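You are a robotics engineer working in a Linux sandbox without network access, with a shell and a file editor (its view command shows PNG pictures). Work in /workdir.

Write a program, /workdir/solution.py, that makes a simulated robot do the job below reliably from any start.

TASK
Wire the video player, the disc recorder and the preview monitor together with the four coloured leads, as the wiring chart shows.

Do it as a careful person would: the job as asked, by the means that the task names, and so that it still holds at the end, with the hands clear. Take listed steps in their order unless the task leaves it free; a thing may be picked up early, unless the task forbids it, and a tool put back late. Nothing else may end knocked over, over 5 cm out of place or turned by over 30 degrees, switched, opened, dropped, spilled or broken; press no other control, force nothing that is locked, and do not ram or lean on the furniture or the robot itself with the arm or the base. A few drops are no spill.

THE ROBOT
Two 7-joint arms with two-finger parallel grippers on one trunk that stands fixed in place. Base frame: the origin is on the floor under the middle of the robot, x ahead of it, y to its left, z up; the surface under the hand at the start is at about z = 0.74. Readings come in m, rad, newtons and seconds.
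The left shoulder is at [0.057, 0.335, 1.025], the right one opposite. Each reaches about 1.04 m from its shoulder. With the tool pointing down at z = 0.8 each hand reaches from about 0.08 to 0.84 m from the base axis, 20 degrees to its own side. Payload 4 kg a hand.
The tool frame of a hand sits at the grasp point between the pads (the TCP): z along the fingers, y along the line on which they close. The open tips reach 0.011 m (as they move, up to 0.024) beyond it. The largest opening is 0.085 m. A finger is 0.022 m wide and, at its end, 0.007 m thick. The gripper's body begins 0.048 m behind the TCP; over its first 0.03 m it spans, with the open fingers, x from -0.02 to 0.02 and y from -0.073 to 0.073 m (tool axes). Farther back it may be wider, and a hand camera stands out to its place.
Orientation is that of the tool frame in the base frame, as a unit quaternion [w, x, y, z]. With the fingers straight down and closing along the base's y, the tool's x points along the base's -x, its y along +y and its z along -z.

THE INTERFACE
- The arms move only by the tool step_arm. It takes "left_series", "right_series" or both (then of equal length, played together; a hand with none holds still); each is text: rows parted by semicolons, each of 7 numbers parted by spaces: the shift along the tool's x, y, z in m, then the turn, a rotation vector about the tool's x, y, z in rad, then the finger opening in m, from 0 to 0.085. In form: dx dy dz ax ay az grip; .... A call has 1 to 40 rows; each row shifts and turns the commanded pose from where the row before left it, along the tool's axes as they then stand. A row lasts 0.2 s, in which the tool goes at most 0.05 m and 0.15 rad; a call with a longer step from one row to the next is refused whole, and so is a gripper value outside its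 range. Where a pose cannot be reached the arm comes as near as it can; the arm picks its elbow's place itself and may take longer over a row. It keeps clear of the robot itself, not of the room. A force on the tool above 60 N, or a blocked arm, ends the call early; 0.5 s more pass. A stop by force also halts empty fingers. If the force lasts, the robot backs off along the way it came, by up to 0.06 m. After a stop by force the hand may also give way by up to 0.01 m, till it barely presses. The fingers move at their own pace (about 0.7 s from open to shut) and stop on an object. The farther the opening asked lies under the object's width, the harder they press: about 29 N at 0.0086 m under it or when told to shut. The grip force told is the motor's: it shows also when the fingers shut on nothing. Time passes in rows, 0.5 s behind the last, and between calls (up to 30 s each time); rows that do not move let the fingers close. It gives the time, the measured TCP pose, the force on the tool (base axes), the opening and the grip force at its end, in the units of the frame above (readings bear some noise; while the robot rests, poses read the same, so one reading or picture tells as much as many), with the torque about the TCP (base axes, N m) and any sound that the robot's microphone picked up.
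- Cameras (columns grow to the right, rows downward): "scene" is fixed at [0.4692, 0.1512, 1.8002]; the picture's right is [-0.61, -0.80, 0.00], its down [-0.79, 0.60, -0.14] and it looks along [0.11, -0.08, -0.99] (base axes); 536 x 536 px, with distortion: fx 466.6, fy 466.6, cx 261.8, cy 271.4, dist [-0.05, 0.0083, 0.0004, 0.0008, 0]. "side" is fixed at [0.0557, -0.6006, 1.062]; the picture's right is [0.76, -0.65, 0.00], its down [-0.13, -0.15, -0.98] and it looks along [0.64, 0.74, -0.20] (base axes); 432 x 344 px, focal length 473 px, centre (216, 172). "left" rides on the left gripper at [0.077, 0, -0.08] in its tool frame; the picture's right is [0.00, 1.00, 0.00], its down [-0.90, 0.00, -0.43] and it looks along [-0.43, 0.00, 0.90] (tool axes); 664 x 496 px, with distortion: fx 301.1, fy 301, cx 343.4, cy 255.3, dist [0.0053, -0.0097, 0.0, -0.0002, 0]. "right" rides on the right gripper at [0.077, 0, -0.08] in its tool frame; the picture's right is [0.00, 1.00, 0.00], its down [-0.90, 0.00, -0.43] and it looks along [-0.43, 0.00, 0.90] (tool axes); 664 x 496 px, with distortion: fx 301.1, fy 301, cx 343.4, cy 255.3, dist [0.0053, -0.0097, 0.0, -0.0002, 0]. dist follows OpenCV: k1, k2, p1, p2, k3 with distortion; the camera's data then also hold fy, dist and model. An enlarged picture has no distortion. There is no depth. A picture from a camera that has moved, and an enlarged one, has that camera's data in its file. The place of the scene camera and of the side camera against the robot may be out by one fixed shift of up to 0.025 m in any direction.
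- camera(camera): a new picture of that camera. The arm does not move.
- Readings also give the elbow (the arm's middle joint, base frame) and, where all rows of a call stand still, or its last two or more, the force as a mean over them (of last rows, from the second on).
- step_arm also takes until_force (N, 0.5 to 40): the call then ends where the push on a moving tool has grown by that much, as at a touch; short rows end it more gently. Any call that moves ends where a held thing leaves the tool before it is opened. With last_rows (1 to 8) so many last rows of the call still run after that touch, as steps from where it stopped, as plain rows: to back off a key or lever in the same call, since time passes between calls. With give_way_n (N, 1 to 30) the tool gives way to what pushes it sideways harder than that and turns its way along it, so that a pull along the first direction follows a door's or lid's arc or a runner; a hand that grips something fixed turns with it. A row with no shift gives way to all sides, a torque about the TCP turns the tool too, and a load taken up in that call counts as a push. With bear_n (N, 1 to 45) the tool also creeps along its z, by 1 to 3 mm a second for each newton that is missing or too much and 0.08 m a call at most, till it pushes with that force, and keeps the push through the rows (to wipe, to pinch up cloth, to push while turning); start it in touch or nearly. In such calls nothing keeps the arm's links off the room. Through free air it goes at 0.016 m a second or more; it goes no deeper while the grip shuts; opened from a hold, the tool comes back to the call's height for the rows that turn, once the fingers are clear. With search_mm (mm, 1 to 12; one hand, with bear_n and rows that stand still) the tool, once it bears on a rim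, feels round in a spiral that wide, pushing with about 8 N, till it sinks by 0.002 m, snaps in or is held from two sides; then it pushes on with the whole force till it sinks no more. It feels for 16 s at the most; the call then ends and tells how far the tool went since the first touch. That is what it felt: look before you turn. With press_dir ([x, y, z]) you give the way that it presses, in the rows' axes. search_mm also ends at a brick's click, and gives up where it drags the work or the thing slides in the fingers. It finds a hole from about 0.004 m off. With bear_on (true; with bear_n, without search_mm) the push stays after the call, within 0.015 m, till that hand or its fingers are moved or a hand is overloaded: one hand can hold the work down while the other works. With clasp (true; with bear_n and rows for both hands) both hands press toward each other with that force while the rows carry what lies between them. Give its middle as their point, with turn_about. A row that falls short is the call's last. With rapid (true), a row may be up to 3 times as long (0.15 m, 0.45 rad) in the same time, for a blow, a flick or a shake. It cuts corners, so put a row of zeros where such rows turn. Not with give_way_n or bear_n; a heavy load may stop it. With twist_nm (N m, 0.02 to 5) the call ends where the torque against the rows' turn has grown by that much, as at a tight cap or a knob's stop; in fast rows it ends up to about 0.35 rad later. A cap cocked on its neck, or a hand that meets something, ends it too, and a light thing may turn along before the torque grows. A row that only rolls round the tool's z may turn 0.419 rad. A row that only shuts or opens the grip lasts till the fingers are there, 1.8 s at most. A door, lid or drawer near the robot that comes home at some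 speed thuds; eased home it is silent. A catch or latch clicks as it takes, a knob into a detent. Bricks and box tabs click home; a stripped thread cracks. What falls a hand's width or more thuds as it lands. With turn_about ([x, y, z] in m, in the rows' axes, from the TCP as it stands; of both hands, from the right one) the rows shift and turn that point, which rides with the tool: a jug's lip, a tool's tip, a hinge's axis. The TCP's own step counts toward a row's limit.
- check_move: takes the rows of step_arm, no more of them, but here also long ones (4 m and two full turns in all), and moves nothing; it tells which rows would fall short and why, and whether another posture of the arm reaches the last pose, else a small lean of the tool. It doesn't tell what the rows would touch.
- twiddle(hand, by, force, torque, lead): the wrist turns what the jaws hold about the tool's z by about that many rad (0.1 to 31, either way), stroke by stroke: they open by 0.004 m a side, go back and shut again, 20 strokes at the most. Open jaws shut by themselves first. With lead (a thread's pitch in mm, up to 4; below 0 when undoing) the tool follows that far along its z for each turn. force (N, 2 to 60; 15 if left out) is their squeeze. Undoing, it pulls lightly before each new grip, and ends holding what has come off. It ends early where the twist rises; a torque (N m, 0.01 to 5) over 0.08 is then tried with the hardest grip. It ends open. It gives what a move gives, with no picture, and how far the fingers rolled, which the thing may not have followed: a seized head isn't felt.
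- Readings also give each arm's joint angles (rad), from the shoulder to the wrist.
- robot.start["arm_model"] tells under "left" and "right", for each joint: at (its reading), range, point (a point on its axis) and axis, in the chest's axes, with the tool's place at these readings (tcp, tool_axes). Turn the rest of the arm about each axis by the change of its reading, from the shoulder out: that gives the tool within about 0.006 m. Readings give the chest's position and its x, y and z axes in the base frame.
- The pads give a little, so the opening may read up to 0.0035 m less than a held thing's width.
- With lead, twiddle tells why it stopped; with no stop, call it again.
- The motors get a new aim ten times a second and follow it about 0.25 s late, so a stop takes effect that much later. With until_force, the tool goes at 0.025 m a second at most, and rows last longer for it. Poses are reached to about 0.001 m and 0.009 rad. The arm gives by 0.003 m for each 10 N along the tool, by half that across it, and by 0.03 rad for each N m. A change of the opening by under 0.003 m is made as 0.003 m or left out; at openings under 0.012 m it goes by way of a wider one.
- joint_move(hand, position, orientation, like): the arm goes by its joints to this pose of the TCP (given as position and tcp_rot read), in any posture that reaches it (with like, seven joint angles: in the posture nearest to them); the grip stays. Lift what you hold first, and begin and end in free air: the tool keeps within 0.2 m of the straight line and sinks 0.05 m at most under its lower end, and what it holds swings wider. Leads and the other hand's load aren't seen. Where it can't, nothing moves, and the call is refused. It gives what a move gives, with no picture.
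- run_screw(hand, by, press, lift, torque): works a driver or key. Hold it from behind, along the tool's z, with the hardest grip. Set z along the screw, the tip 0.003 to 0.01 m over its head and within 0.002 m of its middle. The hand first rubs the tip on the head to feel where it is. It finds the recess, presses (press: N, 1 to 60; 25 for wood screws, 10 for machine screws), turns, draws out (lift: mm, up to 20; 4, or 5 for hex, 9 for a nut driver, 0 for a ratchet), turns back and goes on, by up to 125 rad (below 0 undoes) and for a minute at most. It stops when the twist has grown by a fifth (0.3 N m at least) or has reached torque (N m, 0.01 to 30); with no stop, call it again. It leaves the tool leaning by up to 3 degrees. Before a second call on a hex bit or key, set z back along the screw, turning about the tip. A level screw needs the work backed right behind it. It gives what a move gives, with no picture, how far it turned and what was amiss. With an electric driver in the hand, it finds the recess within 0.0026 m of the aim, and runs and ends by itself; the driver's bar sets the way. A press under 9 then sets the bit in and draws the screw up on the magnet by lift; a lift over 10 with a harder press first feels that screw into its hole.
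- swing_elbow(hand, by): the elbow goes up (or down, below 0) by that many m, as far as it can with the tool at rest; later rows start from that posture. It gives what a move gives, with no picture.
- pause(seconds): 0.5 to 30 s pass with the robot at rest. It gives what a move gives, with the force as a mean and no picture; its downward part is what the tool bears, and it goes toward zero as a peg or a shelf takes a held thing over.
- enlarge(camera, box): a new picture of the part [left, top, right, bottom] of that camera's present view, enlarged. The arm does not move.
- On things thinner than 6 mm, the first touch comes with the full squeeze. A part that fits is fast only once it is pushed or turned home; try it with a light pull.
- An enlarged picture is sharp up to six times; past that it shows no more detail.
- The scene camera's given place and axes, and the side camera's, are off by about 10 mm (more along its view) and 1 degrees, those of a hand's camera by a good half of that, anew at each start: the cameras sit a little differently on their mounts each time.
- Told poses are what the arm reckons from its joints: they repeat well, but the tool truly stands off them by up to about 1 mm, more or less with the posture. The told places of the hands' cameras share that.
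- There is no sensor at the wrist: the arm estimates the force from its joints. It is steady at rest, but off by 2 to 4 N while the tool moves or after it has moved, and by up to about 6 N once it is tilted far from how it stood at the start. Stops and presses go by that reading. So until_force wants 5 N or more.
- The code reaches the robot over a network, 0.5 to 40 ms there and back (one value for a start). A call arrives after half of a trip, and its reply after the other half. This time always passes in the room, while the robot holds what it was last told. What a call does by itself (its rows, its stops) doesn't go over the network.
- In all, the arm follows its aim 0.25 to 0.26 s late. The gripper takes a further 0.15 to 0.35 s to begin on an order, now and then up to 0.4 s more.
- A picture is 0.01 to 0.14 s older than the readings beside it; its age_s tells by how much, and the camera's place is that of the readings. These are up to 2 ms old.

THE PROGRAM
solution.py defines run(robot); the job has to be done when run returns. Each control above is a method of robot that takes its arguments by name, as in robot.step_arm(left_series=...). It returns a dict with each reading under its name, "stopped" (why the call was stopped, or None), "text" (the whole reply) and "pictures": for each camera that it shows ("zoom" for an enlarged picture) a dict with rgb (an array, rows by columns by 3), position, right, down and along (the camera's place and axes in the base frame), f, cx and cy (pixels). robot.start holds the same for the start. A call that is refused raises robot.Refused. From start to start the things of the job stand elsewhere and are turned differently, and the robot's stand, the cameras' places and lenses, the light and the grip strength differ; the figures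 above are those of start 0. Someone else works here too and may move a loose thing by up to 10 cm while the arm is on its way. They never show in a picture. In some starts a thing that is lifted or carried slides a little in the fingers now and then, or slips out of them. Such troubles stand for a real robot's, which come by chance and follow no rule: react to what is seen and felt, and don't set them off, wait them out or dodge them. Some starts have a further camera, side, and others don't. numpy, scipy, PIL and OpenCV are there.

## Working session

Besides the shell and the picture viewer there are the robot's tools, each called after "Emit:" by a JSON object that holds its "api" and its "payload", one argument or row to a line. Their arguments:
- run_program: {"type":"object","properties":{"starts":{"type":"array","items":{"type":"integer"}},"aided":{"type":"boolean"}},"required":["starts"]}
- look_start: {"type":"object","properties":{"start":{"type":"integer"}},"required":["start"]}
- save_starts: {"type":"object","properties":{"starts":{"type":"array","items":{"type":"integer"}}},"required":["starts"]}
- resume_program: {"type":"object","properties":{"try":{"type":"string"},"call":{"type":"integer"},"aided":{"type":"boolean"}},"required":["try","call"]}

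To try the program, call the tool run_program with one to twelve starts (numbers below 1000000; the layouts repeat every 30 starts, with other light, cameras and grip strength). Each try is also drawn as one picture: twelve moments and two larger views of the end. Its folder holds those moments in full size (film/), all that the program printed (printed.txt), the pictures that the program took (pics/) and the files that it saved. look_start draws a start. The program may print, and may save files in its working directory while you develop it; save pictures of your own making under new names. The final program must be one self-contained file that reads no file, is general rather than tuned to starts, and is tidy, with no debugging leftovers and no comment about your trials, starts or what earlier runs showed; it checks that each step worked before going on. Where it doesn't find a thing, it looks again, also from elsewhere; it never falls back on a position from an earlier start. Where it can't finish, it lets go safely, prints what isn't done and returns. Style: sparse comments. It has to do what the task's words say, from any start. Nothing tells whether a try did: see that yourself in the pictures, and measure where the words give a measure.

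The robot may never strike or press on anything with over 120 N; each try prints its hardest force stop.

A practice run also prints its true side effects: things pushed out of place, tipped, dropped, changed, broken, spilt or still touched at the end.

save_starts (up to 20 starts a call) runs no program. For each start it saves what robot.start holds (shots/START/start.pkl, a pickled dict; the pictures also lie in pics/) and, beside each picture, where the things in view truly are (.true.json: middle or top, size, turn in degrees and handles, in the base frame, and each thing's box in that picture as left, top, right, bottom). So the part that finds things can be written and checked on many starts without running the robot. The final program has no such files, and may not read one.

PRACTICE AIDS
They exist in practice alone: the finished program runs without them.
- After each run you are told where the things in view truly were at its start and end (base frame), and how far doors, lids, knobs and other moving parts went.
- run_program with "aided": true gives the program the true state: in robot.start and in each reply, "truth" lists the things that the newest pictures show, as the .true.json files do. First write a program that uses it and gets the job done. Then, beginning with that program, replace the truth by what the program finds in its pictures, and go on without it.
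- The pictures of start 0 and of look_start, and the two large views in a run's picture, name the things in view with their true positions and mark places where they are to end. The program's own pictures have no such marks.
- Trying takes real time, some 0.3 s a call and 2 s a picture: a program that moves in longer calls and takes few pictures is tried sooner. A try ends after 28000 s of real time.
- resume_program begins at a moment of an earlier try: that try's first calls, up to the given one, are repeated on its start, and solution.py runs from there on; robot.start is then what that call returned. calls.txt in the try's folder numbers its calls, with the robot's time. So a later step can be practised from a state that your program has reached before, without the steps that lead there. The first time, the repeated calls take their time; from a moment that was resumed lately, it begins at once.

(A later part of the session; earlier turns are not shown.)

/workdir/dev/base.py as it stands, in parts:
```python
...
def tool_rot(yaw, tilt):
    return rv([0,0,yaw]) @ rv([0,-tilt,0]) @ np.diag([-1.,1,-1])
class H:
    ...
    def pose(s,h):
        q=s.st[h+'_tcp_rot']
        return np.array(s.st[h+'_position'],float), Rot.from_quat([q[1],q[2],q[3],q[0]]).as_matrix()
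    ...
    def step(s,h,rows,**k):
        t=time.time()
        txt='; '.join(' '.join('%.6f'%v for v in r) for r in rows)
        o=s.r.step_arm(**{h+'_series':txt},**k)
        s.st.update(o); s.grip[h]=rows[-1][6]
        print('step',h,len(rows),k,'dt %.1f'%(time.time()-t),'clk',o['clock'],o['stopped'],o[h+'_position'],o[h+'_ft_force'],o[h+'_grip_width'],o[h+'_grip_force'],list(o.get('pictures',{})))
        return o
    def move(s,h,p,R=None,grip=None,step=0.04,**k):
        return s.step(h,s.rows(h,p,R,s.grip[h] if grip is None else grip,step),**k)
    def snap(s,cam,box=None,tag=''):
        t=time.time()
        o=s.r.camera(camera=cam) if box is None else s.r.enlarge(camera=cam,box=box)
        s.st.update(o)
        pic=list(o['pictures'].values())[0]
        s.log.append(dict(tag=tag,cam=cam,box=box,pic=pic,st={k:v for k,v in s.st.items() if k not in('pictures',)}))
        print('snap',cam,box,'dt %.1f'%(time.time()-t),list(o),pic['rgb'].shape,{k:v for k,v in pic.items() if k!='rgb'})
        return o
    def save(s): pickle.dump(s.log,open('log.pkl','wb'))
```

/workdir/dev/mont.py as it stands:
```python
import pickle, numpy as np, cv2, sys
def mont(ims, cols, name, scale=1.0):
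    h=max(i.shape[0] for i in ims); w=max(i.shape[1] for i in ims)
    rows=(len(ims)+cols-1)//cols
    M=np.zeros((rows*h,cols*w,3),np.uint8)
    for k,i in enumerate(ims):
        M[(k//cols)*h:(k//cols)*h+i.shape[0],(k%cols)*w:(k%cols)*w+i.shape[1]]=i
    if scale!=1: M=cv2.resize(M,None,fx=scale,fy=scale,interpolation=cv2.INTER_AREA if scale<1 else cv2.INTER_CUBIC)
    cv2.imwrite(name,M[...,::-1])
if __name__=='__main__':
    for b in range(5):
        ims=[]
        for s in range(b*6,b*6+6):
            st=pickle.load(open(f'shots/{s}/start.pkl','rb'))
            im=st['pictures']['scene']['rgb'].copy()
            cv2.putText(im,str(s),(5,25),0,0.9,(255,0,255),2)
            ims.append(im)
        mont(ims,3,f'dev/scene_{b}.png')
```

View /workdir/dev/v.png

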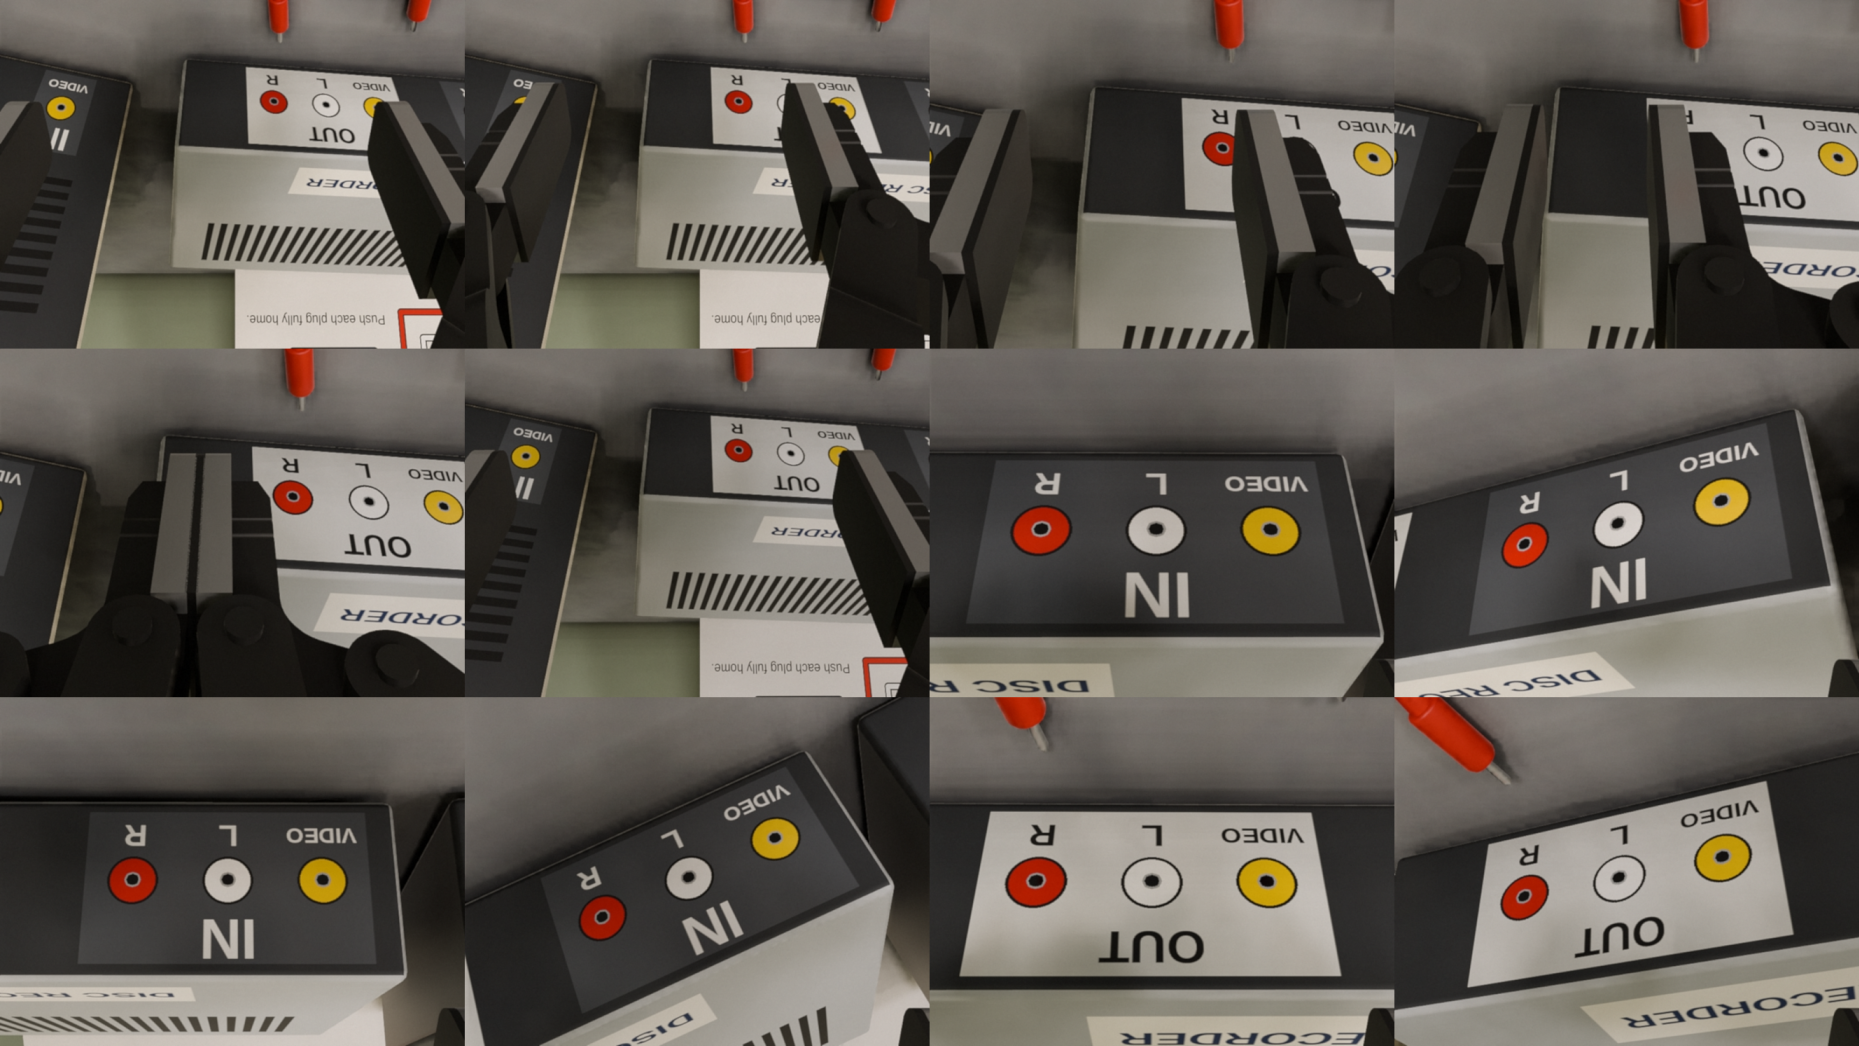

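```bash
cd /workdir; cat > dev/ba.py <<'E'
import pickle,sys,numpy as np,cv2
from scipy.optimize import least_squares
from scipy.spatial.transform import Rotation as Rot
from scipy.ndimage import map_coordinates
def rv(v): return Rot.from_rotvec(v).as_matrix()
def discs(rgb):
    g=rgb.max(2).astype(np.float32)
    out=[]
    gs=cv2.GaussianBlur(g,(0,0),0.7)
    for th in (70,90,110,130,150):
        cs,hi=cv2.findContours((gs>th).astype(np.uint8),cv2.RETR_CCOMP,cv2.CHAIN_APPROX_NONE)
        for c,h in zip(cs,hi[0]):
            if h[3]>=0 or h[2]<0 or len(c)<60: continue
            (x,y),(a,b),an=cv2.fitEllipse(c)
            if abs(cv2.contourArea(c)/(np.pi*a*b/4)-1)>0.015 or min(a,b)<0.4*max(a,b) or max(a,b)>150: continue
            if any(np.hypot(x-o[0][0],y-o[0][1])<10 for o in out): continue
            if gs[int(y),int(x)]>70: continue
            p=c[:,0].astype(float); d=p-[x,y]; d/=np.linalg.norm(d,axis=1)[:,None]
            t=np.arange(-4,3.01,0.1)
            S=map_coordinates(gs,[p[:,1,None]+d[:,1,None]*t,p[:,0,None]+d[:,0,None]*t],order=3)
            k=np.argmin(np.gradient(S,axis=1),axis=1)
            e=p+d*t[k][:,None]
            col=np.median(rgb[(y+(p[:,1]-y)*.7).astype(int),(x+(p[:,0]-x)*.7).astype(int)],axis=0)
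            name='w' if col[2]>0.6*col[0] else 'y' if col[1]>0.5*col[0] else 'r'
            out.append(((x,y),e,name))
    return out
def cam(p): return p['position'],np.stack([p['right'],p['down'],p['along']],1)
def orth(R):
    U,_,V=np.linalg.svd(R); return U@V
def solve(run,hand,verbose=True):
    L=pickle.load(open(run+'/log.pkl','rb')); T=L[-1]; L=L[:-1]
    obs=[]; keys=[]
    for l in L:
        if l['tag'][0]!='sock' or not l['box'] or l['cam']!=hand: continue
        p=l['pic']; o,R=cam(p); R=orth(R); _,name,y0,P,a=l['tag']
        n=rv([0,0,a])[:,0]; t=rv([0,0,a])[:,1]
        for c,e,col in discs(p['rgb']):
            d=R@[(c[0]-p['cx'])/p['f'],(c[1]-p['cy'])/p['f'],1]
            X=o+d*((P-o)@n)/(d@n); y=(X-P)@t+y0
            for k,K in enumerate(keys):
                if K[0]==name and K[1]==col and abs(K[2]-y)<0.03: break
            else: keys.append((name,col,y,X,a)); k=len(keys)-1
            obs.append((k,o,R,(e-[p['cx'],p['cy']])/p['f'],a))
    def res(x,full=False):
        r=[];rad=[]
        dR=rv(x[:3])
        for k,o,R,e,a in obs:
            X=x[6+3*k:9+3*k]; o2=o+R@x[3:6]; A=rv([0,0,a])
            d=np.c_[e,np.ones(len(e))]@(R@dR).T@A; q=(X-o2)@A
            Y=d[:,1:]*(q[0]/d[:,:1])-q[1:]
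            s=np.linalg.lstsq(np.c_[2*Y,np.ones(len(Y))],(Y**2).sum(1),rcond=None)[0]
            r+=[s[0],s[1]]; rad.append(np.sqrt(s[2]+s[0]**2+s[1]**2))
        return (np.array(r).reshape(-1,2),np.array(rad)) if full else np.array(r)
    x0=np.r_[np.zeros(6),np.concatenate([K[3] for K in keys])]
    s=least_squares(res,x0,x_scale=0.01)
    r,rad=res(s.x,True)
    J=s.jac; cov=np.linalg.pinv(J.T@J)*np.mean(r**2)
    if verbose:
        print(run,hand,'rot',np.degrees(s.x[:3]).round(2),'t',(s.x[3:6]*1e3).round(2),'rms mm',np.sqrt((r**2).mean(0))*1e3,'rad',rad.mean()*1e3,rad.std()*1e3,'sd',np.degrees(np.sqrt(np.diag(cov))[:3]).round(2),(np.sqrt(np.diag(cov))[3:6]*1e3).round(2))
        for k,K in enumerate(keys):
            t=T[K[0]]; X=s.x[6+3*k:9+3*k]; q=(X-t['centre'])@rv([0,0,K[4]])
            print('  ',K[0],K[1],sum(o[0]==k for o in obs),(X*1e3).round(1),'local',(q[:2]*1e3).round(1),round((X[2]-0.74)*1e3,1))
    return s.x[:6]
if __name__=='__main__':
    R={}
    for run in sys.argv[1:]:
        for hand in ('right','left'): R[run,hand]=solve(run,hand)
    pickle.dump(R,open('dev/ba.pkl','wb'))
E
python3 dev/ba.py runs/005_start13 runs/005_start20
```

```text
runs/005_start13 right rot [ 0.74 -0.21  0.1 ] t [ 5.63 -1.05  1.83] rms mm [0.05311269 0.09345435] rad 16.572032215218737 48.089955767955196 sd [0.02 0.03 0.46] [0.12 0.12 0.9 ]
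   disc recorder y 7 [660.1  50.3 781.5] local [-109.9  125.3] 41.5
   disc recorder w 8 [659.8  14.1 781.1] local [-110.2   89.1] 41.1
   disc recorder r 8 [659.5 -22.1 780.7] local [-110.5   52.9] 40.7
   disc recorder w 1 [-4933.8 -1300.4  7097.6] local [-5703.8 -1225.4] 6357.6
   disc recorder y 4 [660.3 -94.7 781.4] local [-109.7  -19.7] 41.4
   disc recorder w 4 [ 660.1 -130.9  781. ] local [-109.9  -55.9] 41.0
   disc recorder r 4 [ 659.9 -167.1  780.5] local [-110.1  -92.1] 40.5
   preview monitor y 3 [ 657.1 -298.3  781.5] local [-119.9   50.7] 41.5
   preview monitor y 4 [ 656.3 -378.9  780.5] local [-120.7  -29.9] 40.5
   preview monitor w 1 [-199.2 -829.3 1378. ] local [-976.2 -480.3] 638.0
runs/005_start13 left rot [-0.34  0.04  1.29] t [ 2.31 -7.8   1.5 ] rms mm [0.08543903 0.12756861] rad 30.038250891499214 93.65373401024364 sd [0.04 0.04 0.65] [0.2  0.18 1.3 ]
   disc recorder y 7 [660.8  51.1 780.5] local [-109.2  126.1] 40.5
   disc recorder w 8 [660.4  15.3 779.7] local [-109.6   90.3] 39.7
   disc recorder r 8 [660.  -20.6 778.9] local [-110.    54.4] 38.9
   disc recorder w 1 [-7056.7 -1900.9  9032.2] local [-7826.7 -1825.9] 8292.2
   video player y 3 [631.6 243.6 780.5] local [-115.1  -37.5] 40.5
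   video player w 4 [634.4 207.9 779.6] local [-115.4  -73.3] 39.6
   video player r 4 [637.  172.1 778.7] local [-116.  -109.2] 38.7
   video player w 1 [-9826.9  1292.2  7679.1] local [-10442.4   1918.7] 6939.1
   video player y 3 [621.8 383.7 779.6] local [-112.7  102.9] 39.6
   video player w 4 [624.  347.6 778.9] local [-113.6   66.8] 38.9
   video player r 4 [626.5 311.7 778.1] local [-114.2   30.8] 38.1
   video player w 1 [2640.3  178.5 -542. ] local [1880.3 -277.4] -1282.0
runs/005_start20 right rot [-0.42  1.12 13.8 ] t [1.1100e+00 2.0000e-02 1.9816e+02] rms mm [2.50151245 1.10681013] rad 0.920990460062301 0.7143377694012506 sd [0.61 0.69 5.31] [1.1  1.42 7.22]
   disc recorder y 8 [667.7  80.4 781.3] local [-109.4   90.5] 41.3
   disc recorder w 15 [665.9  77.  780.2] local [-110.8   86.9] 40.2
   disc recorder r 8 [667.5  69.9 777.6] local [-108.4   80. ] 37.6
   disc recorder w 4 [651.  -68.7 779.8] local [-110.4  -59.6] 39.8
   disc recorder r 4 [651.4 -72.2 778.4] local [-109.6  -63. ] 38.4
   disc recorder y 4 [651.5 -65.6 780.6] local [-110.2  -56.4] 40.6
   preview monitor y 4 [ 641.5 -288.1  780.4] local [-119.2    4.4] 40.4
   preview monitor y 4 [ 639.2 -295.3  778.1] local [-118.9   -3.1] 38.1
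   preview monitor w 4 [ 642.5 -288.8  777.7] local [-118.     4.1] 37.7
runs/005_start20 left rot [-0.3  -1.71 -0.28] t [-1.3000e-01  5.4000e-01  2.0844e+02] rms mm [2.33070191 0.7325302 ] rad 1.2703306825877272 4.442772184024809 sd [0.54 0.61 4.69] [0.89 1.22 4.99]
   disc recorder y 8 [669.   77.7 778.1] local [-107.8   87.9] 38.1
   disc recorder w 15 [667.2  74.8 778.5] local [-109.3   84.9] 38.5
   disc recorder r 8 [667.4  70.2 778.7] local [-108.6   80.3] 38.7
   disc recorder y 1 [1515.7 -461.2  174. ] local [ 790.6 -359.5] -566.0
   video player y 4 [674.  277.3 778.4] local [-113.8  -69.7] 38.4
   video player w 4 [673.5 275.6 778.7] local [-114.3  -71.4] 38.7
   video player r 4 [674.  273.8 778.4] local [-113.7  -73.2] 38.4
   video player r 4 [676.1 413.7 778.3] local [-114.    66.7] 38.3
   video player w 8 [675.8 416.  778.2] local [-114.4   69. ] 38.2
   video player y 4 [676.1 417.  778.4] local [-114.1   70.1] 38.4
```

```bash
cd /workdir; python3 - <<'E'
import re
s=open('dev/ba.py').read()
s=s.replace("            for k,K in enumerate(keys):\n                if K[0]==name and","            rr=np.ptp(e,axis=0).max()/2/p['f']*np.linalg.norm(X-o)\n            if not 0.007<rr<0.011 or abs(X[2]-0.78)>0.012: continue\n            for k,K in enumerate(keys):\n                if K[0]==name and")
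s=s.replace("else np.array(r)\n","else np.r_[r,(x[8::3]-x[8::3].mean())*1.0,[(np.linalg.norm(x[6+3*i:9+3*i]-x[6+3*j:9+3*j])-0.072)*0 for i,j in ((0,2),)]]\n")
open('dev/ba.py','w').write(s)
E
python3 dev/ba.py runs/005_start13 runs/005_start20
```

```text
runs/005_start13 right rot [ 0.75 -0.22 -0.65] t [ 5.6  -1.06  1.85] rms mm [0.0583171  0.09419066] rad 8.661042779275558 0.020953792972722974 sd [0.02 0.03 0.09] [0.13 0.12 0.93]
   disc recorder y 7 [659.9  50.3 781. ] local [-110.1  125.3] 41.0
   disc recorder w 8 [659.8  14.1 781.1] local [-110.2   89.1] 41.1
   disc recorder r 8 [659.8 -22.1 781. ] local [-110.2   52.9] 41.0
   disc recorder w 1 [659.8  50.3 781. ] local [-110.2  125.3] 41.0
   disc recorder y 4 [660.  -94.7 781. ] local [-110.   -19.7] 41.0
   disc recorder w 4 [ 660.  -130.9  781. ] local [-110.   -55.9] 41.0
   disc recorder r 4 [ 660.  -167.1  780.9] local [-110.   -92.1] 40.9
   preview monitor y 3 [ 656.8 -298.3  781. ] local [-120.2   50.7] 41.0
   preview monitor y 4 [ 656.5 -378.9  780.9] local [-120.5  -29.9] 40.9
   preview monitor w 1 [ 656.8 -298.3  781. ] local [-120.2   50.7] 41.0
runs/005_start13 left rot [-0.36  0.05 -0.27] t [ 2.11 -7.86  1.33] rms mm [0.08336515 0.15060944] rad 8.63362018265179 0.026839532264512557 sd [0.04 0.05 0.14] [0.2  0.2  1.46]
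   disc recorder y 7 [660.2  51.2 779.6] local [-109.8  126.2] 39.6
   disc recorder w 8 [660.4  15.3 779.6] local [-109.6   90.3] 39.6
   disc recorder r 8 [660.6 -20.6 779.6] local [-109.4   54.4] 39.6
   disc recorder w 1 [660.3  51.4 779.5] local [-109.7  126.4] 39.5
   video player y 3 [631.5 243.8 779.6] local [-115.2  -37.3] 39.6
   video player w 4 [634.6 208.  779.6] local [-115.2  -73.2] 39.6
   video player r 4 [637.7 172.2 779.6] local [-115.2 -109.2] 39.6
   video player w 1 [632.  243.8 779.5] local [-114.7  -37.4] 39.5
   video player y 3 [620.7 383.6 779.3] local [-113.8  102.9] 39.3
   video player w 4 [623.7 347.7 779.3] local [-113.9   66.9] 39.3
   video player r 4 [626.8 311.8 779.3] local [-114.    30.9] 39.3
   video player w 1 [620.5 383.6 779.5] local [-113.9  102.9] 39.5
runs/005_start20 right rot [-0.14  0.67  0.03] t [ 4.79 -1.69 -0.57] rms mm [0.11307646 0.14743057] rad 8.730839555591759 0.02422854920749657 sd [0.04 0.05 0.14] [0.22 0.19 1.51]
   disc recorder y 8 [670.7 114.7 780.9] local [-109.9  124.8] 40.9
   disc recorder w 8 [666.8  78.7 780.9] local [-110.1   88.7] 40.9
   disc recorder r 8 [662.8  42.8 780.8] local [-110.3   52.5] 40.8
   disc recorder w 4 [651.7 -65.6 780.8] local [-110.1  -56.4] 40.8
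   disc recorder r 4 [ 647.7 -101.5  780.8] local [-110.2  -92.6] 40.8
   disc recorder y 4 [655.6 -29.6 780.8] local [-109.9  -20.2] 40.8
   preview monitor y 4 [ 655.7 -246.   780.9] local [-120.3   48.8] 40.9
   preview monitor y 4 [ 628.5 -321.6  780.9] local [-120.   -31.6] 40.9
runs/005_start20 left rot [-0.11 -0.2   0.08] t [-4.15  0.82  6.41] rms mm [0.11197721 0.10563403] rad 8.657945210789523 0.0227707001808029 sd [0.03 0.04 0.12] [0.18 0.15 1.27]
   disc recorder y 8 [671.9 113.7 779.5] local [-108.6  124. ] 39.5
   disc recorder w 8 [668.1  77.9 779.5] local [-108.7   88. ] 39.5
   disc recorder r 8 [664.2  42.1 779.5] local [-108.8   52. ] 39.5
   disc recorder y 1 [656.6 -30.4 779.5] local [-108.8  -20.8] 39.5
   video player y 4 [675.2 304.8 779.5] local [-113.   -42.2] 39.5
   video player w 4 [674.8 268.8 779.5] local [-112.8  -78.2] 39.5
   video player r 4 [674.5 232.8 779.5] local [-112.6 -114.2] 39.5
   video player r 4 [676.  372.8 779.5] local [-113.5   25.8] 39.5
   video player w 4 [676.4 408.8 779.5] local [-113.7   61.8] 39.5
   video player y 4 [676.9 444.8 779.5] local [-113.9   97.9] 39.5
```

```bash
cd /workdir; cat dev/base.py | grep -v "print('snap" > solution.py; cat >> solution.py <<'E'
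CAMP=np.array([0.077,0,-0.08]); CAMA=np.array([-0.43,0,0.903])
def zoom_at(h,cam,X,w,tag=''):
    p=h.snap(cam,tag=tag)['pictures'][cam]
    d=np.array(X)-p['position']; u=p['cx']+p['f']*(d@p['right'])/(d@p['along']); v=p['cy']+p['f']*(d@p['down'])/(d@p['along'])
    u=int(np.clip(u,w,664-w)); v=int(np.clip(v,w*.75+1,496-w*.75-1))
    h.snap(cam,[u-w,v-int(w*.75),u+w,v+int(w*.75)],tag=tag)
def run(robot):
    h=H(robot)
    T=[t for t in robot.start['truth'] if t['name']=='blue phono plug']
    t=min(T,key=lambda t:t['centre'][1]); c=np.array(t['centre']); a=np.radians(t['yaw']+90)
    tilt=np.radians(25)
    R=tool_rot(a,tilt); ax=rv([0,0,a])[:,0]
    low=np.array([0.011,0,0.0237])
    p=c-ax*0.003; p[2]=0.7425; p=p-R@low
    h.move('right',p+[0,0,0.05],R,grip=0.03)
    zoom_at(h,'right',c,70,'above')
    h.move('right',p,R,step=0.01)
    Rl=tool_rot(-np.pi/2,np.radians(45))
    h.move('left',[0.5,0.1,0.95],Rl)
    h.move('left',c+[0,0.16,0.07],Rl)
    zoom_at(h,'left',c,60,'side')
    h.step('right',[[0,0,0,0,0,0,0]]*1)
    zoom_at(h,'left',c,60,'side')
    pg,Rg=h.pose('right'); tipl=Rg.T@(c+ax*0.027-pg); print('tip in tool',tipl)
    h.move('right',p+[0,0,0.04],R,step=0.01)
    zoom_at(h,'right',c+[0,0,0.04],70,'held')
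    S=np.array([0.6568,-0.2983,0.781]); R=tool_rot(0,tilt)
    h.move('right',S-[0.04,0,-0.02]-R@tipl,R,step=0.02)
    zoom_at(h,'right',S,70,'look')
    h.move('right',S-[0.005,0,0]-R@tipl,R,step=0.01)
    h.move('right',S-[0.005,0,0]-R@tipl,R,step=0.01)
    zoom_at(h,'right',S,70,'pre')
    h.move('left',S+[-0.07,0.17,0.06],tool_rot(-np.pi/2+0.2,np.radians(50)))
    zoom_at(h,'left',S,60,'side')
    for i in range(14):
        d=R.T@[0.0015,0,0]
        o=h.step('right',[[*d,0,0,0,0]])
        print([l for l in o['text'].split('\n') if 'sound' in l or 'heard' in l or 'torque' in l and 'right' in l])
        if i%3==2: zoom_at(h,'left',S,60,'side')
        if abs(o['right_ft_force'][0])>35: break
    print(o['text'])
    zoom_at(h,'left',S,60,'side')
    zoom_at(h,'right',S,70,'in')
    h.step('right',[[0,0,0,0,0,0,0.022]])
    h.move('right',h.pose('right')[0]+[-0.02,0,0.06],R,step=0.01)
    zoom_at(h,'left',S,60,'side')
    zoom_at(h,'right',S,70,'in')
    h.snap('scene'); h.snap('side')
    h.save()
E
```

```text
(no output)
```

Emit:
{"api": "run_program", "payload": {
  "starts": [13],
  "aided": true
}}

```text
start 13: the program ran to its end; ended at 30 s after 58 calls; force stops 0; side effects: none; picture: runs/006_start13/film.png
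truly, at the start (base frame, m): white phono lead middle [0.331, 0.138, 0.74]; white phono plug middle [0.448, 0.187, 0.746], turned -88.0 degrees; white phono plug middle [0.453, 0.098, 0.747], turned -88.0 degrees; yellow phono lead middle [0.43, 0.077, 0.743]; yellow phono plug middle [0.556, 0.102, 0.746], turned -99.0 degrees; yellow phono plug middle [0.542, 0.013, 0.746], turned -99.0 degrees; red phono lead middle [0.456, -0.06, 0.743]; red phono plug middle [0.581, -0.037, 0.746], turned -102.0 degrees; red phono plug middle [0.566, -0.127, 0.746], turned -95.0 degrees; blue phono lead middle [0.412, -0.136, 0.744]; blue phono plug middle [0.531, -0.089, 0.746], turned -90.0 degrees; blue phono plug middle [0.534, -0.18, 0.746], turned -87.0 degrees; video player middle [0.743, 0.291, 0.786], turned -85.0 degrees; preview monitor middle [0.777, -0.349, 0.83], turned -90.0 degrees; disc recorder middle [0.77, -0.075, 0.779], turned -90.0 degrees
truly, at the end (base frame, m): white phono lead middle [0.331, 0.138, 0.74]; white phono plug middle [0.448, 0.187, 0.746], turned -88.0 degrees; white phono plug middle [0.453, 0.098, 0.747], turned -88.0 degrees; yellow phono lead middle [0.43, 0.077, 0.743]; yellow phono plug middle [0.556, 0.102, 0.746], turned -99.0 degrees; yellow phono plug middle [0.542, 0.013, 0.746], turned -99.0 degrees; red phono lead middle [0.456, -0.061, 0.743]; red phono plug middle [0.581, -0.037, 0.746], turned -102.0 degrees; red phono plug middle [0.566, -0.127, 0.746], turned -96.0 degrees; blue phono lead middle [0.487, -0.237, 0.752]; blue phono plug middle [0.534, -0.088, 0.747], turned -49.0 degrees; blue phono plug middle [0.639, -0.299, 0.78], turned -90.0 degrees; preview monitor middle [0.777, -0.349, 0.83], turned -90.0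 degrees; disc recorder middle [0.77, -0.075, 0.779], turned -90.0 degrees; video player middle [0.743, 0.291, 0.786], turned -85.0 degrees
 1 {} dt 0.6 clk 19.2 None [0.6274, -0.2992, 0.8048] [-2.7, -1.4, -1.3] 0.0124 33.9 []
['right_ft_torque: [0.05, 0.16, 0.05]']
step right 1 {} dt 0.5 clk 19.9 None [0.6294, -0.2989, 0.8057] [-1.8, -1.1, -1.1] 0.0124 33.9 []
['right_ft_torque: [0.1, -0.03, 0.17]']
step right 1 {} dt 0.5 clk 20.6 None [0.6305, -0.2987, 0.8055] [-4.1, -1.3, -0.2] 0.0124 34.1 []
['right_ft_torque: [0.06, -0.03, 0.11]']
step right 1 {} dt 0.4 clk 21.4 None [0.6309, -0.2987, 0.8056] [-5.1, -1.4, -0.2] 0.0124 33.6 []
['right_ft_torque: [0.02, -0.13, 0.09]']
step right 1 {} dt 0.5 clk 22.1 None [0.6316, -0.2988, 0.8056] [-6.9, -1.5, 0.0] 0.0124 33.2 []
['right_ft_torque: [-0.05, -0.07, 0.05]']
step right 1 {} dt 0.5 clk 22.8 None [0.6341, -0.2989, 0.8052] [-4.9, -1.0, -2.2] 0.0124 33.5 []
['right_ft_torque: [-0.08, -0.16, 0.22]']
step right 1 {} dt 0.6 clk 23.5 None [0.6344, -0.2988, 0.8052] [-6.8, -1.0, -1.1] 0.0124 34.3 []
['right_ft_torque: [-0.07, 0.02, 0.22]']
step right 1 {} dt 0.4 clk 24.2 None [0.6345, -0.2988, 0.8052] [-10.4, -1.1, 0.6] 0.0124 33.6 []
['right_ft_torque: [-0.06, 0.09, 0.22]']
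step right 1 {} dt 0.8 clk 24.9 None [0.6352, -0.2987, 0.8048] [-10.9, -0.6, 1.9] 0.0124 34.0 []
['right_ft_torque: [-0.14, 0.1, 0.06]']
step right 1 {} dt 0.7 clk 25.6 None [0.6365, -0.2986, 0.8042] [-10.7, 0.0, 2.2] 0.0124 33.6 []
['right_ft_torque: [-0.19, 0.3, 0.05]']
step right 1 {} dt 0.5 clk 26.3 None [0.6368, -0.2986, 0.8043] [-11.7, 0.2, 1.8] 0.0124 33.9 []
['right_ft_torque: [-0.18, 0.4, 0.06]']
clock: 26.3
left_position: [0.4989, 0.1089, 0.9586]
left_tcp_rot: [0.243, 0.583, 0.737, -0.242]
left_ft_force: [-1.1, -2.4, -0.8]
left_ft_torque: [0.2, -0.08, 0.13]
left_grip_width: 0.0853
left_grip_force: 0.1
left_joint angles: [-0.178, 1.873, -2.735, 1.841, 1.648, 2.051, 3.061]
left_elbow: [0.4529, 0.4179, 0.902]
right_position: [0.6368, -0.2986, 0.8043]
right_tcp_rot: [0.207, 0.001, 0.978, -0.001]
right_ft_force: [-11.7, 0.2, 1.8]
right_ft_torque: [-0.18, 0.4, 0.06]
right_grip_width: 0.0124
right_grip_force: 33.9
right_joint angles: [-0.262, 0.78, -0.508, 1.812, 1.154, 0.403, 2.061]
right_elbow: [0.3419, -0.4118, 1.3258]
right joints allow a turn about the tool's z of: [6.283, -1.047]
chest position: [-0.0002, -0.0001, 1.0249]
chest axes: [[1.0, 0.0, 0.0003], [0.0, 1.0, 0.0], [-0.0003, 0.0, 1.0]]
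step right 1 {} dt 0.6 clk 27.7 None [0.6369, -0.2987, 0.8045] [0.6, 0.3, 0.4] 0.0219 0.0 []
step right 7 {} dt 0.5 clk 29.8 None [0.6226, -0.2987, 0.8658] [-0.7, 0.2, 0.1] 0.0219 0.0 []
```

```bash
cd /workdir; grep -E "^step|^tip" runs/006_start13/printed.txt; python3 - <<'E'
import pickle,sys,numpy as np,cv2
sys.path.insert(0,'dev')
from mont import mont
L=pickle.load(open('runs/006_start13/log.pkl','rb'))
for i,l in enumerate(L): print(i,l['tag'],l['cam'],l['box'])
mont([L[i]['pic']['rgb'] for i in (0,1,2,3,5,6,7,8,9,11,len(L)-3,len(L)-1)],4,'dev/v.png',0.7)
E
```

```text
step right 7 {} dt 0.6 clk 2.2 None [0.5311, -0.1798, 0.8177] [-0.7, -0.5, -0.2] 0.0305 0.0 []
step right 5 {} dt 0.4 clk 3.9 None [0.5306, -0.1807, 0.7693] [-0.4, -0.1, 0.2] 0.0305 0.1 []
step left 15 {} dt 1.1 clk 8.2 None [0.4983, 0.1185, 0.9651] [-1.4, -3.5, -0.3] 0.0853 0.1 []
step left 6 {} dt 0.4 clk 8.9 None [0.4976, 0.1155, 0.9619] [-0.4, -2.6, 0.4] 0.0853 0.1 []
step right 1 {} dt 0.4 clk 10.0 None [0.531, -0.1807, 0.7699] [-0.8, -0.3, -1.1] 0.0124 33.5 []
tip in tool [-0.01700834  0.00039546  0.03440954]
step right 4 {} dt 0.8 clk 11.3 None [0.5307, -0.18, 0.8076] [-0.4, 0.3, -1.1] 0.0124 33.7 []
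step right 7 {} dt 1.6 clk 13.4 None [0.5868, -0.2991, 0.8262] [-1.3, 0.3, 0.2] 0.0124 33.8 []
step right 5 {} dt 1.4 clk 14.9 None [0.6209, -0.2984, 0.8041] [-0.4, -1.2, -0.1] 0.0124 34.2 []
step right 1 {} dt 0.5 clk 15.6 None [0.6225, -0.3001, 0.8056] [-1.1, -0.8, 0.1] 0.0124 33.9 []
step left 8 {} dt 0.5 clk 16.4 None [0.4992, 0.1088, 0.9583] [-1.1, -2.4, -0.9] 0.0853 0.2 []
step right 1 {} dt 0.5 clk 17.1 None [0.6235, -0.2993, 0.8052] [0.2, 1.4, -0.2] 0.0124 34.1 []
step right 1 {} dt 0.6 clk 17.8 None [0.6255, -0.2995, 0.8049] [-1.3, 0.2, 0.7] 0.0124 33.8 []
step right 1 {} dt 0.6 clk 18.5 None [0.6267, -0.2993, 0.8057] [-0.2, 0.2, -0.7] 0.0124 34.2 []
step right 1 {} dt 0.6 clk 19.2 None [0.6274, -0.2992, 0.8048] [-2.7, -1.4, -1.3] 0.0124 33.9 []
step right 1 {} dt 0.5 clk 19.9 None [0.6294, -0.2989, 0.8057] [-1.8, -1.1, -1.1] 0.0124 33.9 []
step right 1 {} dt 0.5 clk 20.6 None [0.6305, -0.2987, 0.8055] [-4.1, -1.3, -0.2] 0.0124 34.1 []
step right 1 {} dt 0.4 clk 21.4 None [0.6309, -0.2987, 0.8056] [-5.1, -1.4, -0.2] 0.0124 33.6 []
step right 1 {} dt 0.5 clk 22.1 None [0.6316, -0.2988, 0.8056] [-6.9, -1.5, 0.0] 0.0124 33.2 []
step right 1 {} dt 0.5 clk 22.8 None [0.6341, -0.2989, 0.8052] [-4.9, -1.0, -2.2] 0.0124 33.5 []
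step right 1 {} dt 0.6 clk 23.5 None [0.6344, -0.2988, 0.8052] [-6.8, -1.0, -1.1] 0.0124 34.3 []
step right 1 {} dt 0.4 clk 24.2 None [0.6345, -0.2988, 0.8052] [-10.4, -1.1, 0.6] 0.0124 33.6 []
step right 1 {} dt 0.8 clk 24.9 None [0.6352, -0.2987, 0.8048] [-10.9, -0.6, 1.9] 0.0124 34.0 []
step right 1 {} dt 0.7 clk 25.6 None [0.6365, -0.2986, 0.8042] [-10.7, 0.0, 2.2] 0.0124 33.6 []
step right 1 {} dt 0.5 clk 26.3 None [0.6368, -0.2986, 0.8043] [-11.7, 0.2, 1.8] 0.0124 33.9 []
step right 1 {} dt 0.6 clk 27.7 None [0.6369, -0.2987, 0.8045] [0.6, 0.3, 0.4] 0.0219 0.0 []
step right 7 {} dt 0.5 clk 29.8 None [0.6226, -0.2987, 0.8658] [-0.7, 0.2, 0.1] 0.0219 0.0 []
0 above right None
1 above right [273, 166, 413, 270]
2 side left None
3 side left [277, 186, 397, 276]
4 side left None
5 side left [277, 186, 397, 276]
6 held right None
7 held right [273, 251, 413, 355]
8 look right None
9 look right [274, 273, 414, 377]
10 pre right None
11 pre right [276, 279, 416, 383]
12 side left None
13 side left [328, 242, 448, 332]
14 side left None
15 side left [328, 242, 448, 332]
16 side left None
17 side left [328, 241, 448, 331]
18 side left None
19 side left [328, 242, 448, 332]
20 side left None
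21 side left [328, 241, 448, 331]
22 side left None
23 side left [328, 241, 448, 331]
24 in right None
25 in right [274, 268, 414, 372]
26 side left None
27 side left [328, 242, 448, 332]
28 in right None
29 in right [274, 186, 414, 290]
30  scene None
31  side None
```

View /workdir/dev/v.png

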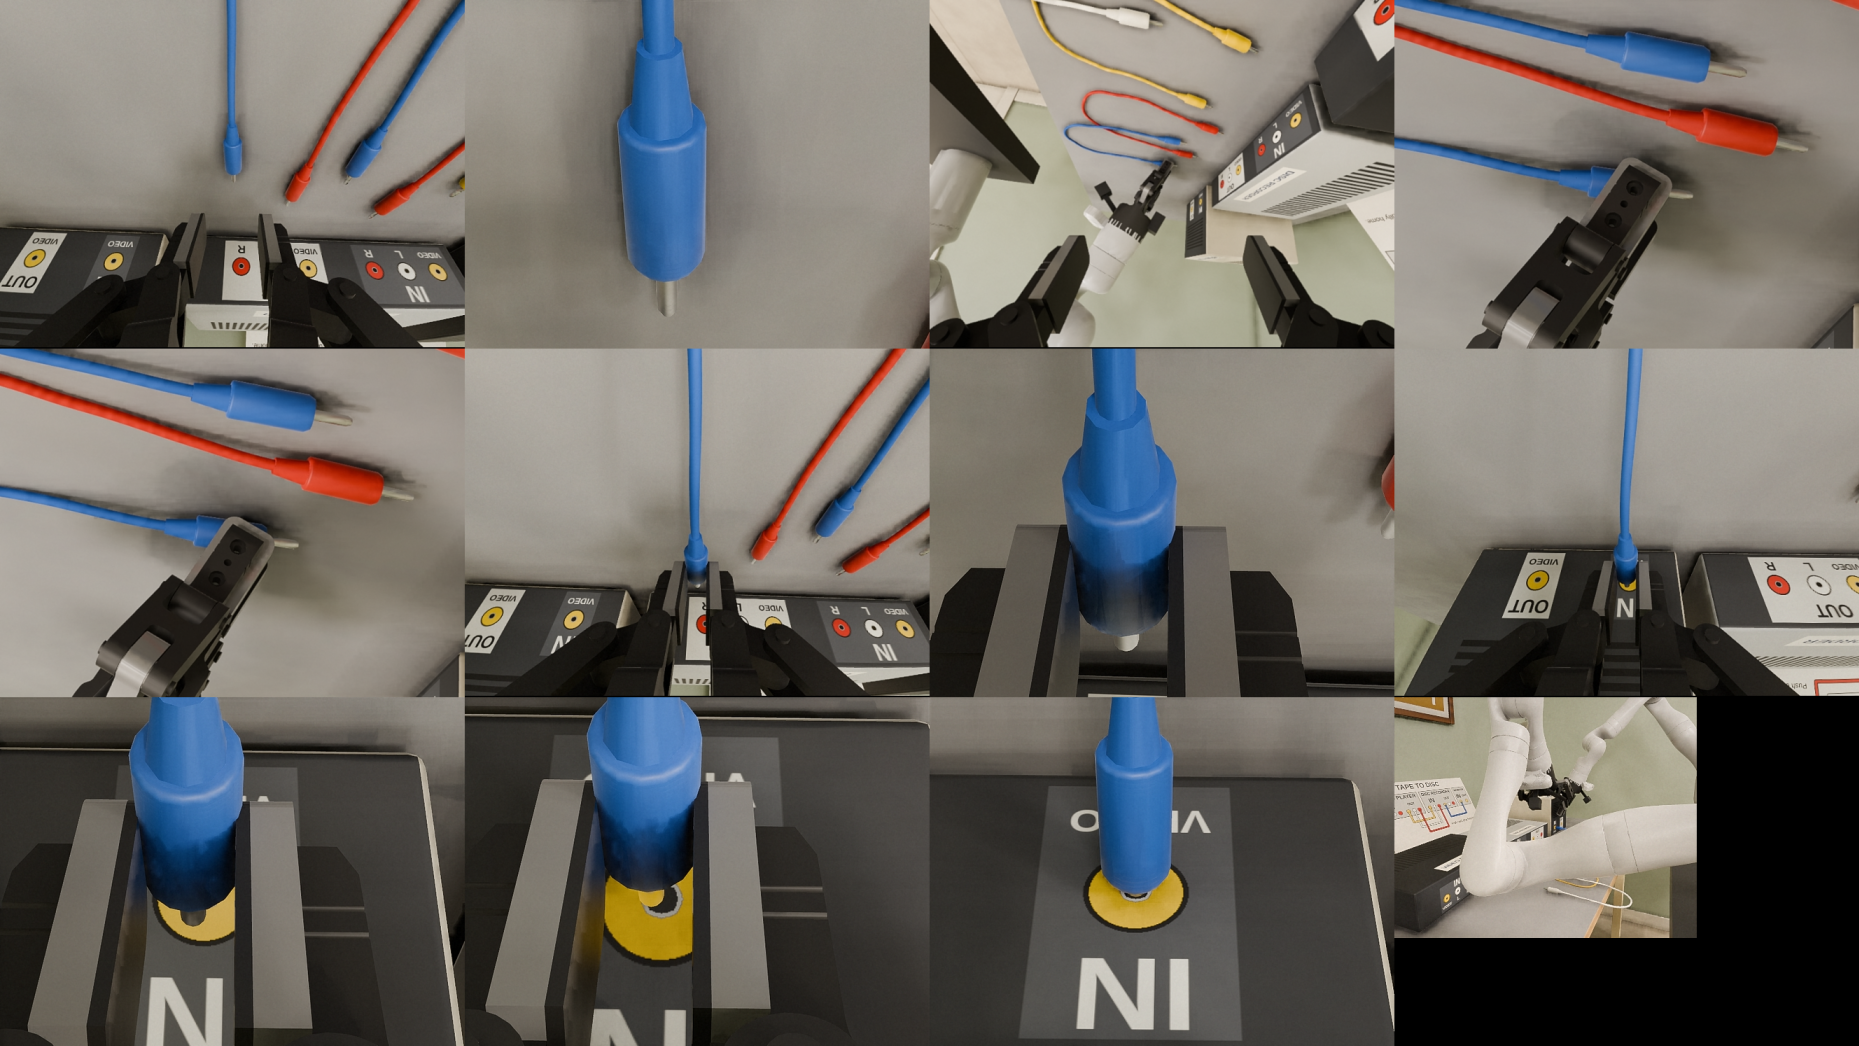

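```bash
cd /workdir; python3 - <<'E'
import pickle,sys,numpy as np,cv2
sys.path.insert(0,'dev')
from mont import mont
L=pickle.load(open('runs/006_start13/log.pkl','rb'))
mont([L[i]['pic']['rgb'] for i in (13,17,23,27,25,30)],3,'dev/v.png',0.8)
# plug profile, seen from above with the calibrated mount
ba=pickle.load(open('dev/ba.pkl','rb'))['runs/005_start13','right']
from scipy.spatial.transform import Rotation as Rot
p=L[1]['pic']; R=np.stack([p['right'],p['down'],p['along']],1); o=p['position']+R@ba[3:]; R=R@Rot.from_rotvec(ba[:3]).as_matrix()
def back(u,v,z):
    d=R@[(u-p['cx'])/p['f'],(v-p['cy'])/p['f'],1]; return o+d*(z-o[2])/d[2]
for name,u,v,z in [('tip',288,452,0.746),('front top',286,402,0.752),('body L',224,250,0.746),('body R',344,250,0.746),('rear L',219,170,0.746),('rear top',282,205,0.752),('boot L',246,65,0.746),('boot R',310,65,0.746),('cableL',254,20,0.746),('cableR',299,20,0.746),('pinL',275,420,.746),('pinR',300,420,.746)]:
    print(name,back(u,v,z).round(4))
cv2.imwrite('dev/w.png',cv2.resize(p['rgb'][:,150:420,::-1],None,fx=2,fy=2,interpolation=cv2.INTER_CUBIC))
E
```

```text
tip [ 0.5635 -0.1791  0.746 ]
front top [ 0.5475 -0.1796  0.752 ]
body L [ 0.5308 -0.1867  0.746 ]
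body R [ 0.53   -0.1742  0.746 ]
rear L [ 0.5202 -0.1872  0.746 ]
rear top [ 0.5191 -0.1808  0.752 ]
boot L [ 0.5077 -0.1846  0.746 ]
boot R [ 0.5073 -0.1787  0.746 ]
cableL [ 0.5028 -0.1839  0.746 ]
cableR [ 0.5026 -0.1799  0.746 ]
pinL [ 0.5576 -0.1808  0.746 ]
pinR [ 0.5574 -0.1779  0.746 ]
```

View /workdir/dev/v.png

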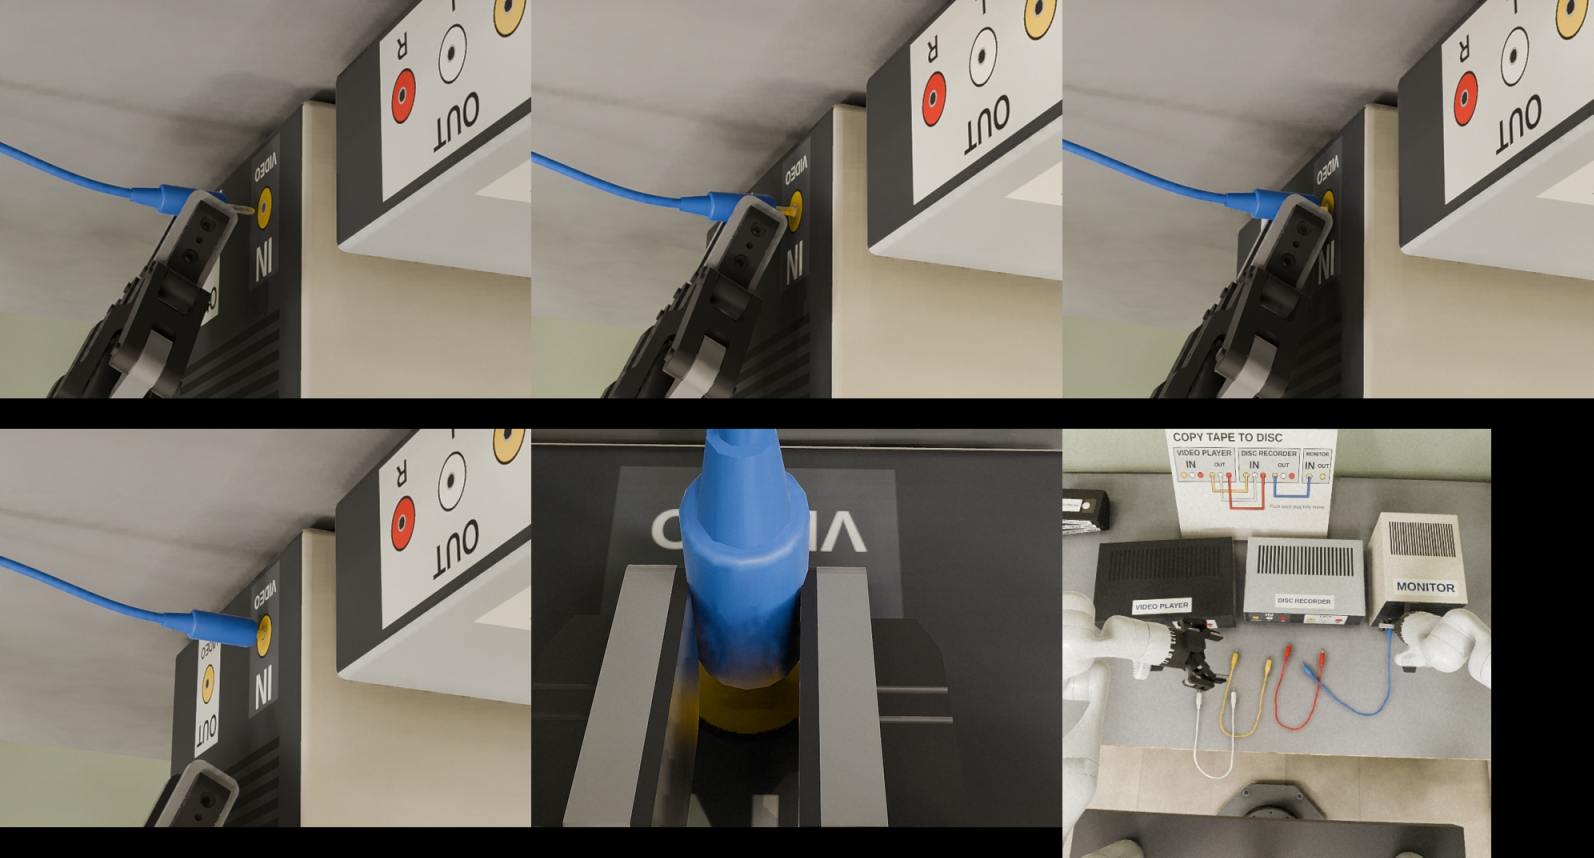

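```bash
cd /workdir; cat dev/base.py | grep -v "print('snap" > solution.py; cat >> solution.py <<'E'
def zoom_at(h,cam,X,w,tag=''):
    p=h.snap(cam,tag=tag)['pictures'][cam]
    d=np.array(X)-p['position']; u=p['cx']+p['f']*(d@p['right'])/(d@p['along']); v=p['cy']+p['f']*(d@p['down'])/(d@p['along'])
    u=int(np.clip(u,w,664-w)); v=int(np.clip(v,w*.75+1,496-w*.75-1))
    h.snap(cam,[u-w,v-int(w*.75),u+w,v+int(w*.75)],tag=tag)
def extra(o):
    print('   >>',[l for l in o['text'].split('\n') if not l.startswith(('left','right_','chest','clock','right joints'))], o['right_tcp_rot'])
def run(robot):
    h=H(robot)
    tilt=np.radians(22)
    h.move('right',[0.5,-0.2,0.9],tool_rot(0,tilt))
    for i in range(3): h.step('right',[[0,0,0,0,0,0,0.085]])
    for i in range(6): h.step('right',[[0,0.0005,0,0,0,0,0.085]])
    for i in range(6): h.step('right',[[0,-0.0005,0,0,0,0,0.085]])
    for i in range(4): h.step('right',[[0,0.02,0,0,0,0,0.085],[0,-0.02,0,0,0,0,0.085]])
    for k,S in enumerate([np.array([0.6568,-0.2983,0.781]),np.array([0.660,-0.0947,0.781])]):
        h.snap('scene')
        T=[t for t in h.st['truth'] if t['name']=='blue phono plug' and t['centre'][2]<0.76]
        t=min(T,key=lambda t:t['centre'][1]); c=np.array(t['centre']); a=np.radians(t['yaw']+90); print(t)
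        R=tool_rot(a,tilt); ax=rv([0,0,a])[:,0]
        low=np.array([0.011,0,0.0237])
        p=c-ax*0.011; p[2]=0.7415; p=p-R@low
        h.move('right',p+[0,0,0.05],R,grip=0.024)
        zoom_at(h,'right',c,70,'above')
        h.move('right',p,R,step=0.01)
        h.step('right',[[0,0,0,0,0,0,0]]*1)
        pg,Rg=h.pose('right'); tipl=Rg.T@(c+ax*0.027+[0,0,0.0007]-pg); tipl[1]=0; print('tip in tool',tipl)
        h.move('right',p+[0,0,0.04],R,step=0.01)
        zoom_at(h,'right',c+[0,0,0.04],70,'held')
        R=tool_rot(0,tilt)
        h.move('right',S-[0.03,0,0]-R@tipl,R,step=0.02)
        zoom_at(h,'right',S,70,'look')
        h.move('right',S-[0.005,0,0]-R@tipl,R,step=0.005)
        zoom_at(h,'right',S,70,'pre')
        print('home would be',S+[0.012,0,0]-R@tipl)
        d=R.T@[1,0,0]
        if k==0:
            for F in (8,8,8,8):
                extra(h.step('right',[[*d*0.002,0,0,0,0]]*10,until_force=F))
                zoom_at(h,'right',S,70,'in')
        else:
            for F in (8,12,16,20,25,30):
                extra(h.step('right',[[0,0,0,0,0,0,0]]*6,bear_n=F,press_dir=list(d)))
                zoom_at(h,'right',S,70,'in')
                print([t for t in h.st['truth'] if t['name'] in('disc recorder',) or t['centre'][2]>0.77 and 'plug' in t['name']])
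        extra(h.step('right',[[0,0,0,0,0,0,0.022]]))
        h.move('right',h.pose('right')[0]+[-0.02,0,0.06],R,step=0.01)
        zoom_at(h,'right',S,70,'in')
    h.snap('scene'); h.snap('side')
    h.save()
E
```

```text
(no output)
```

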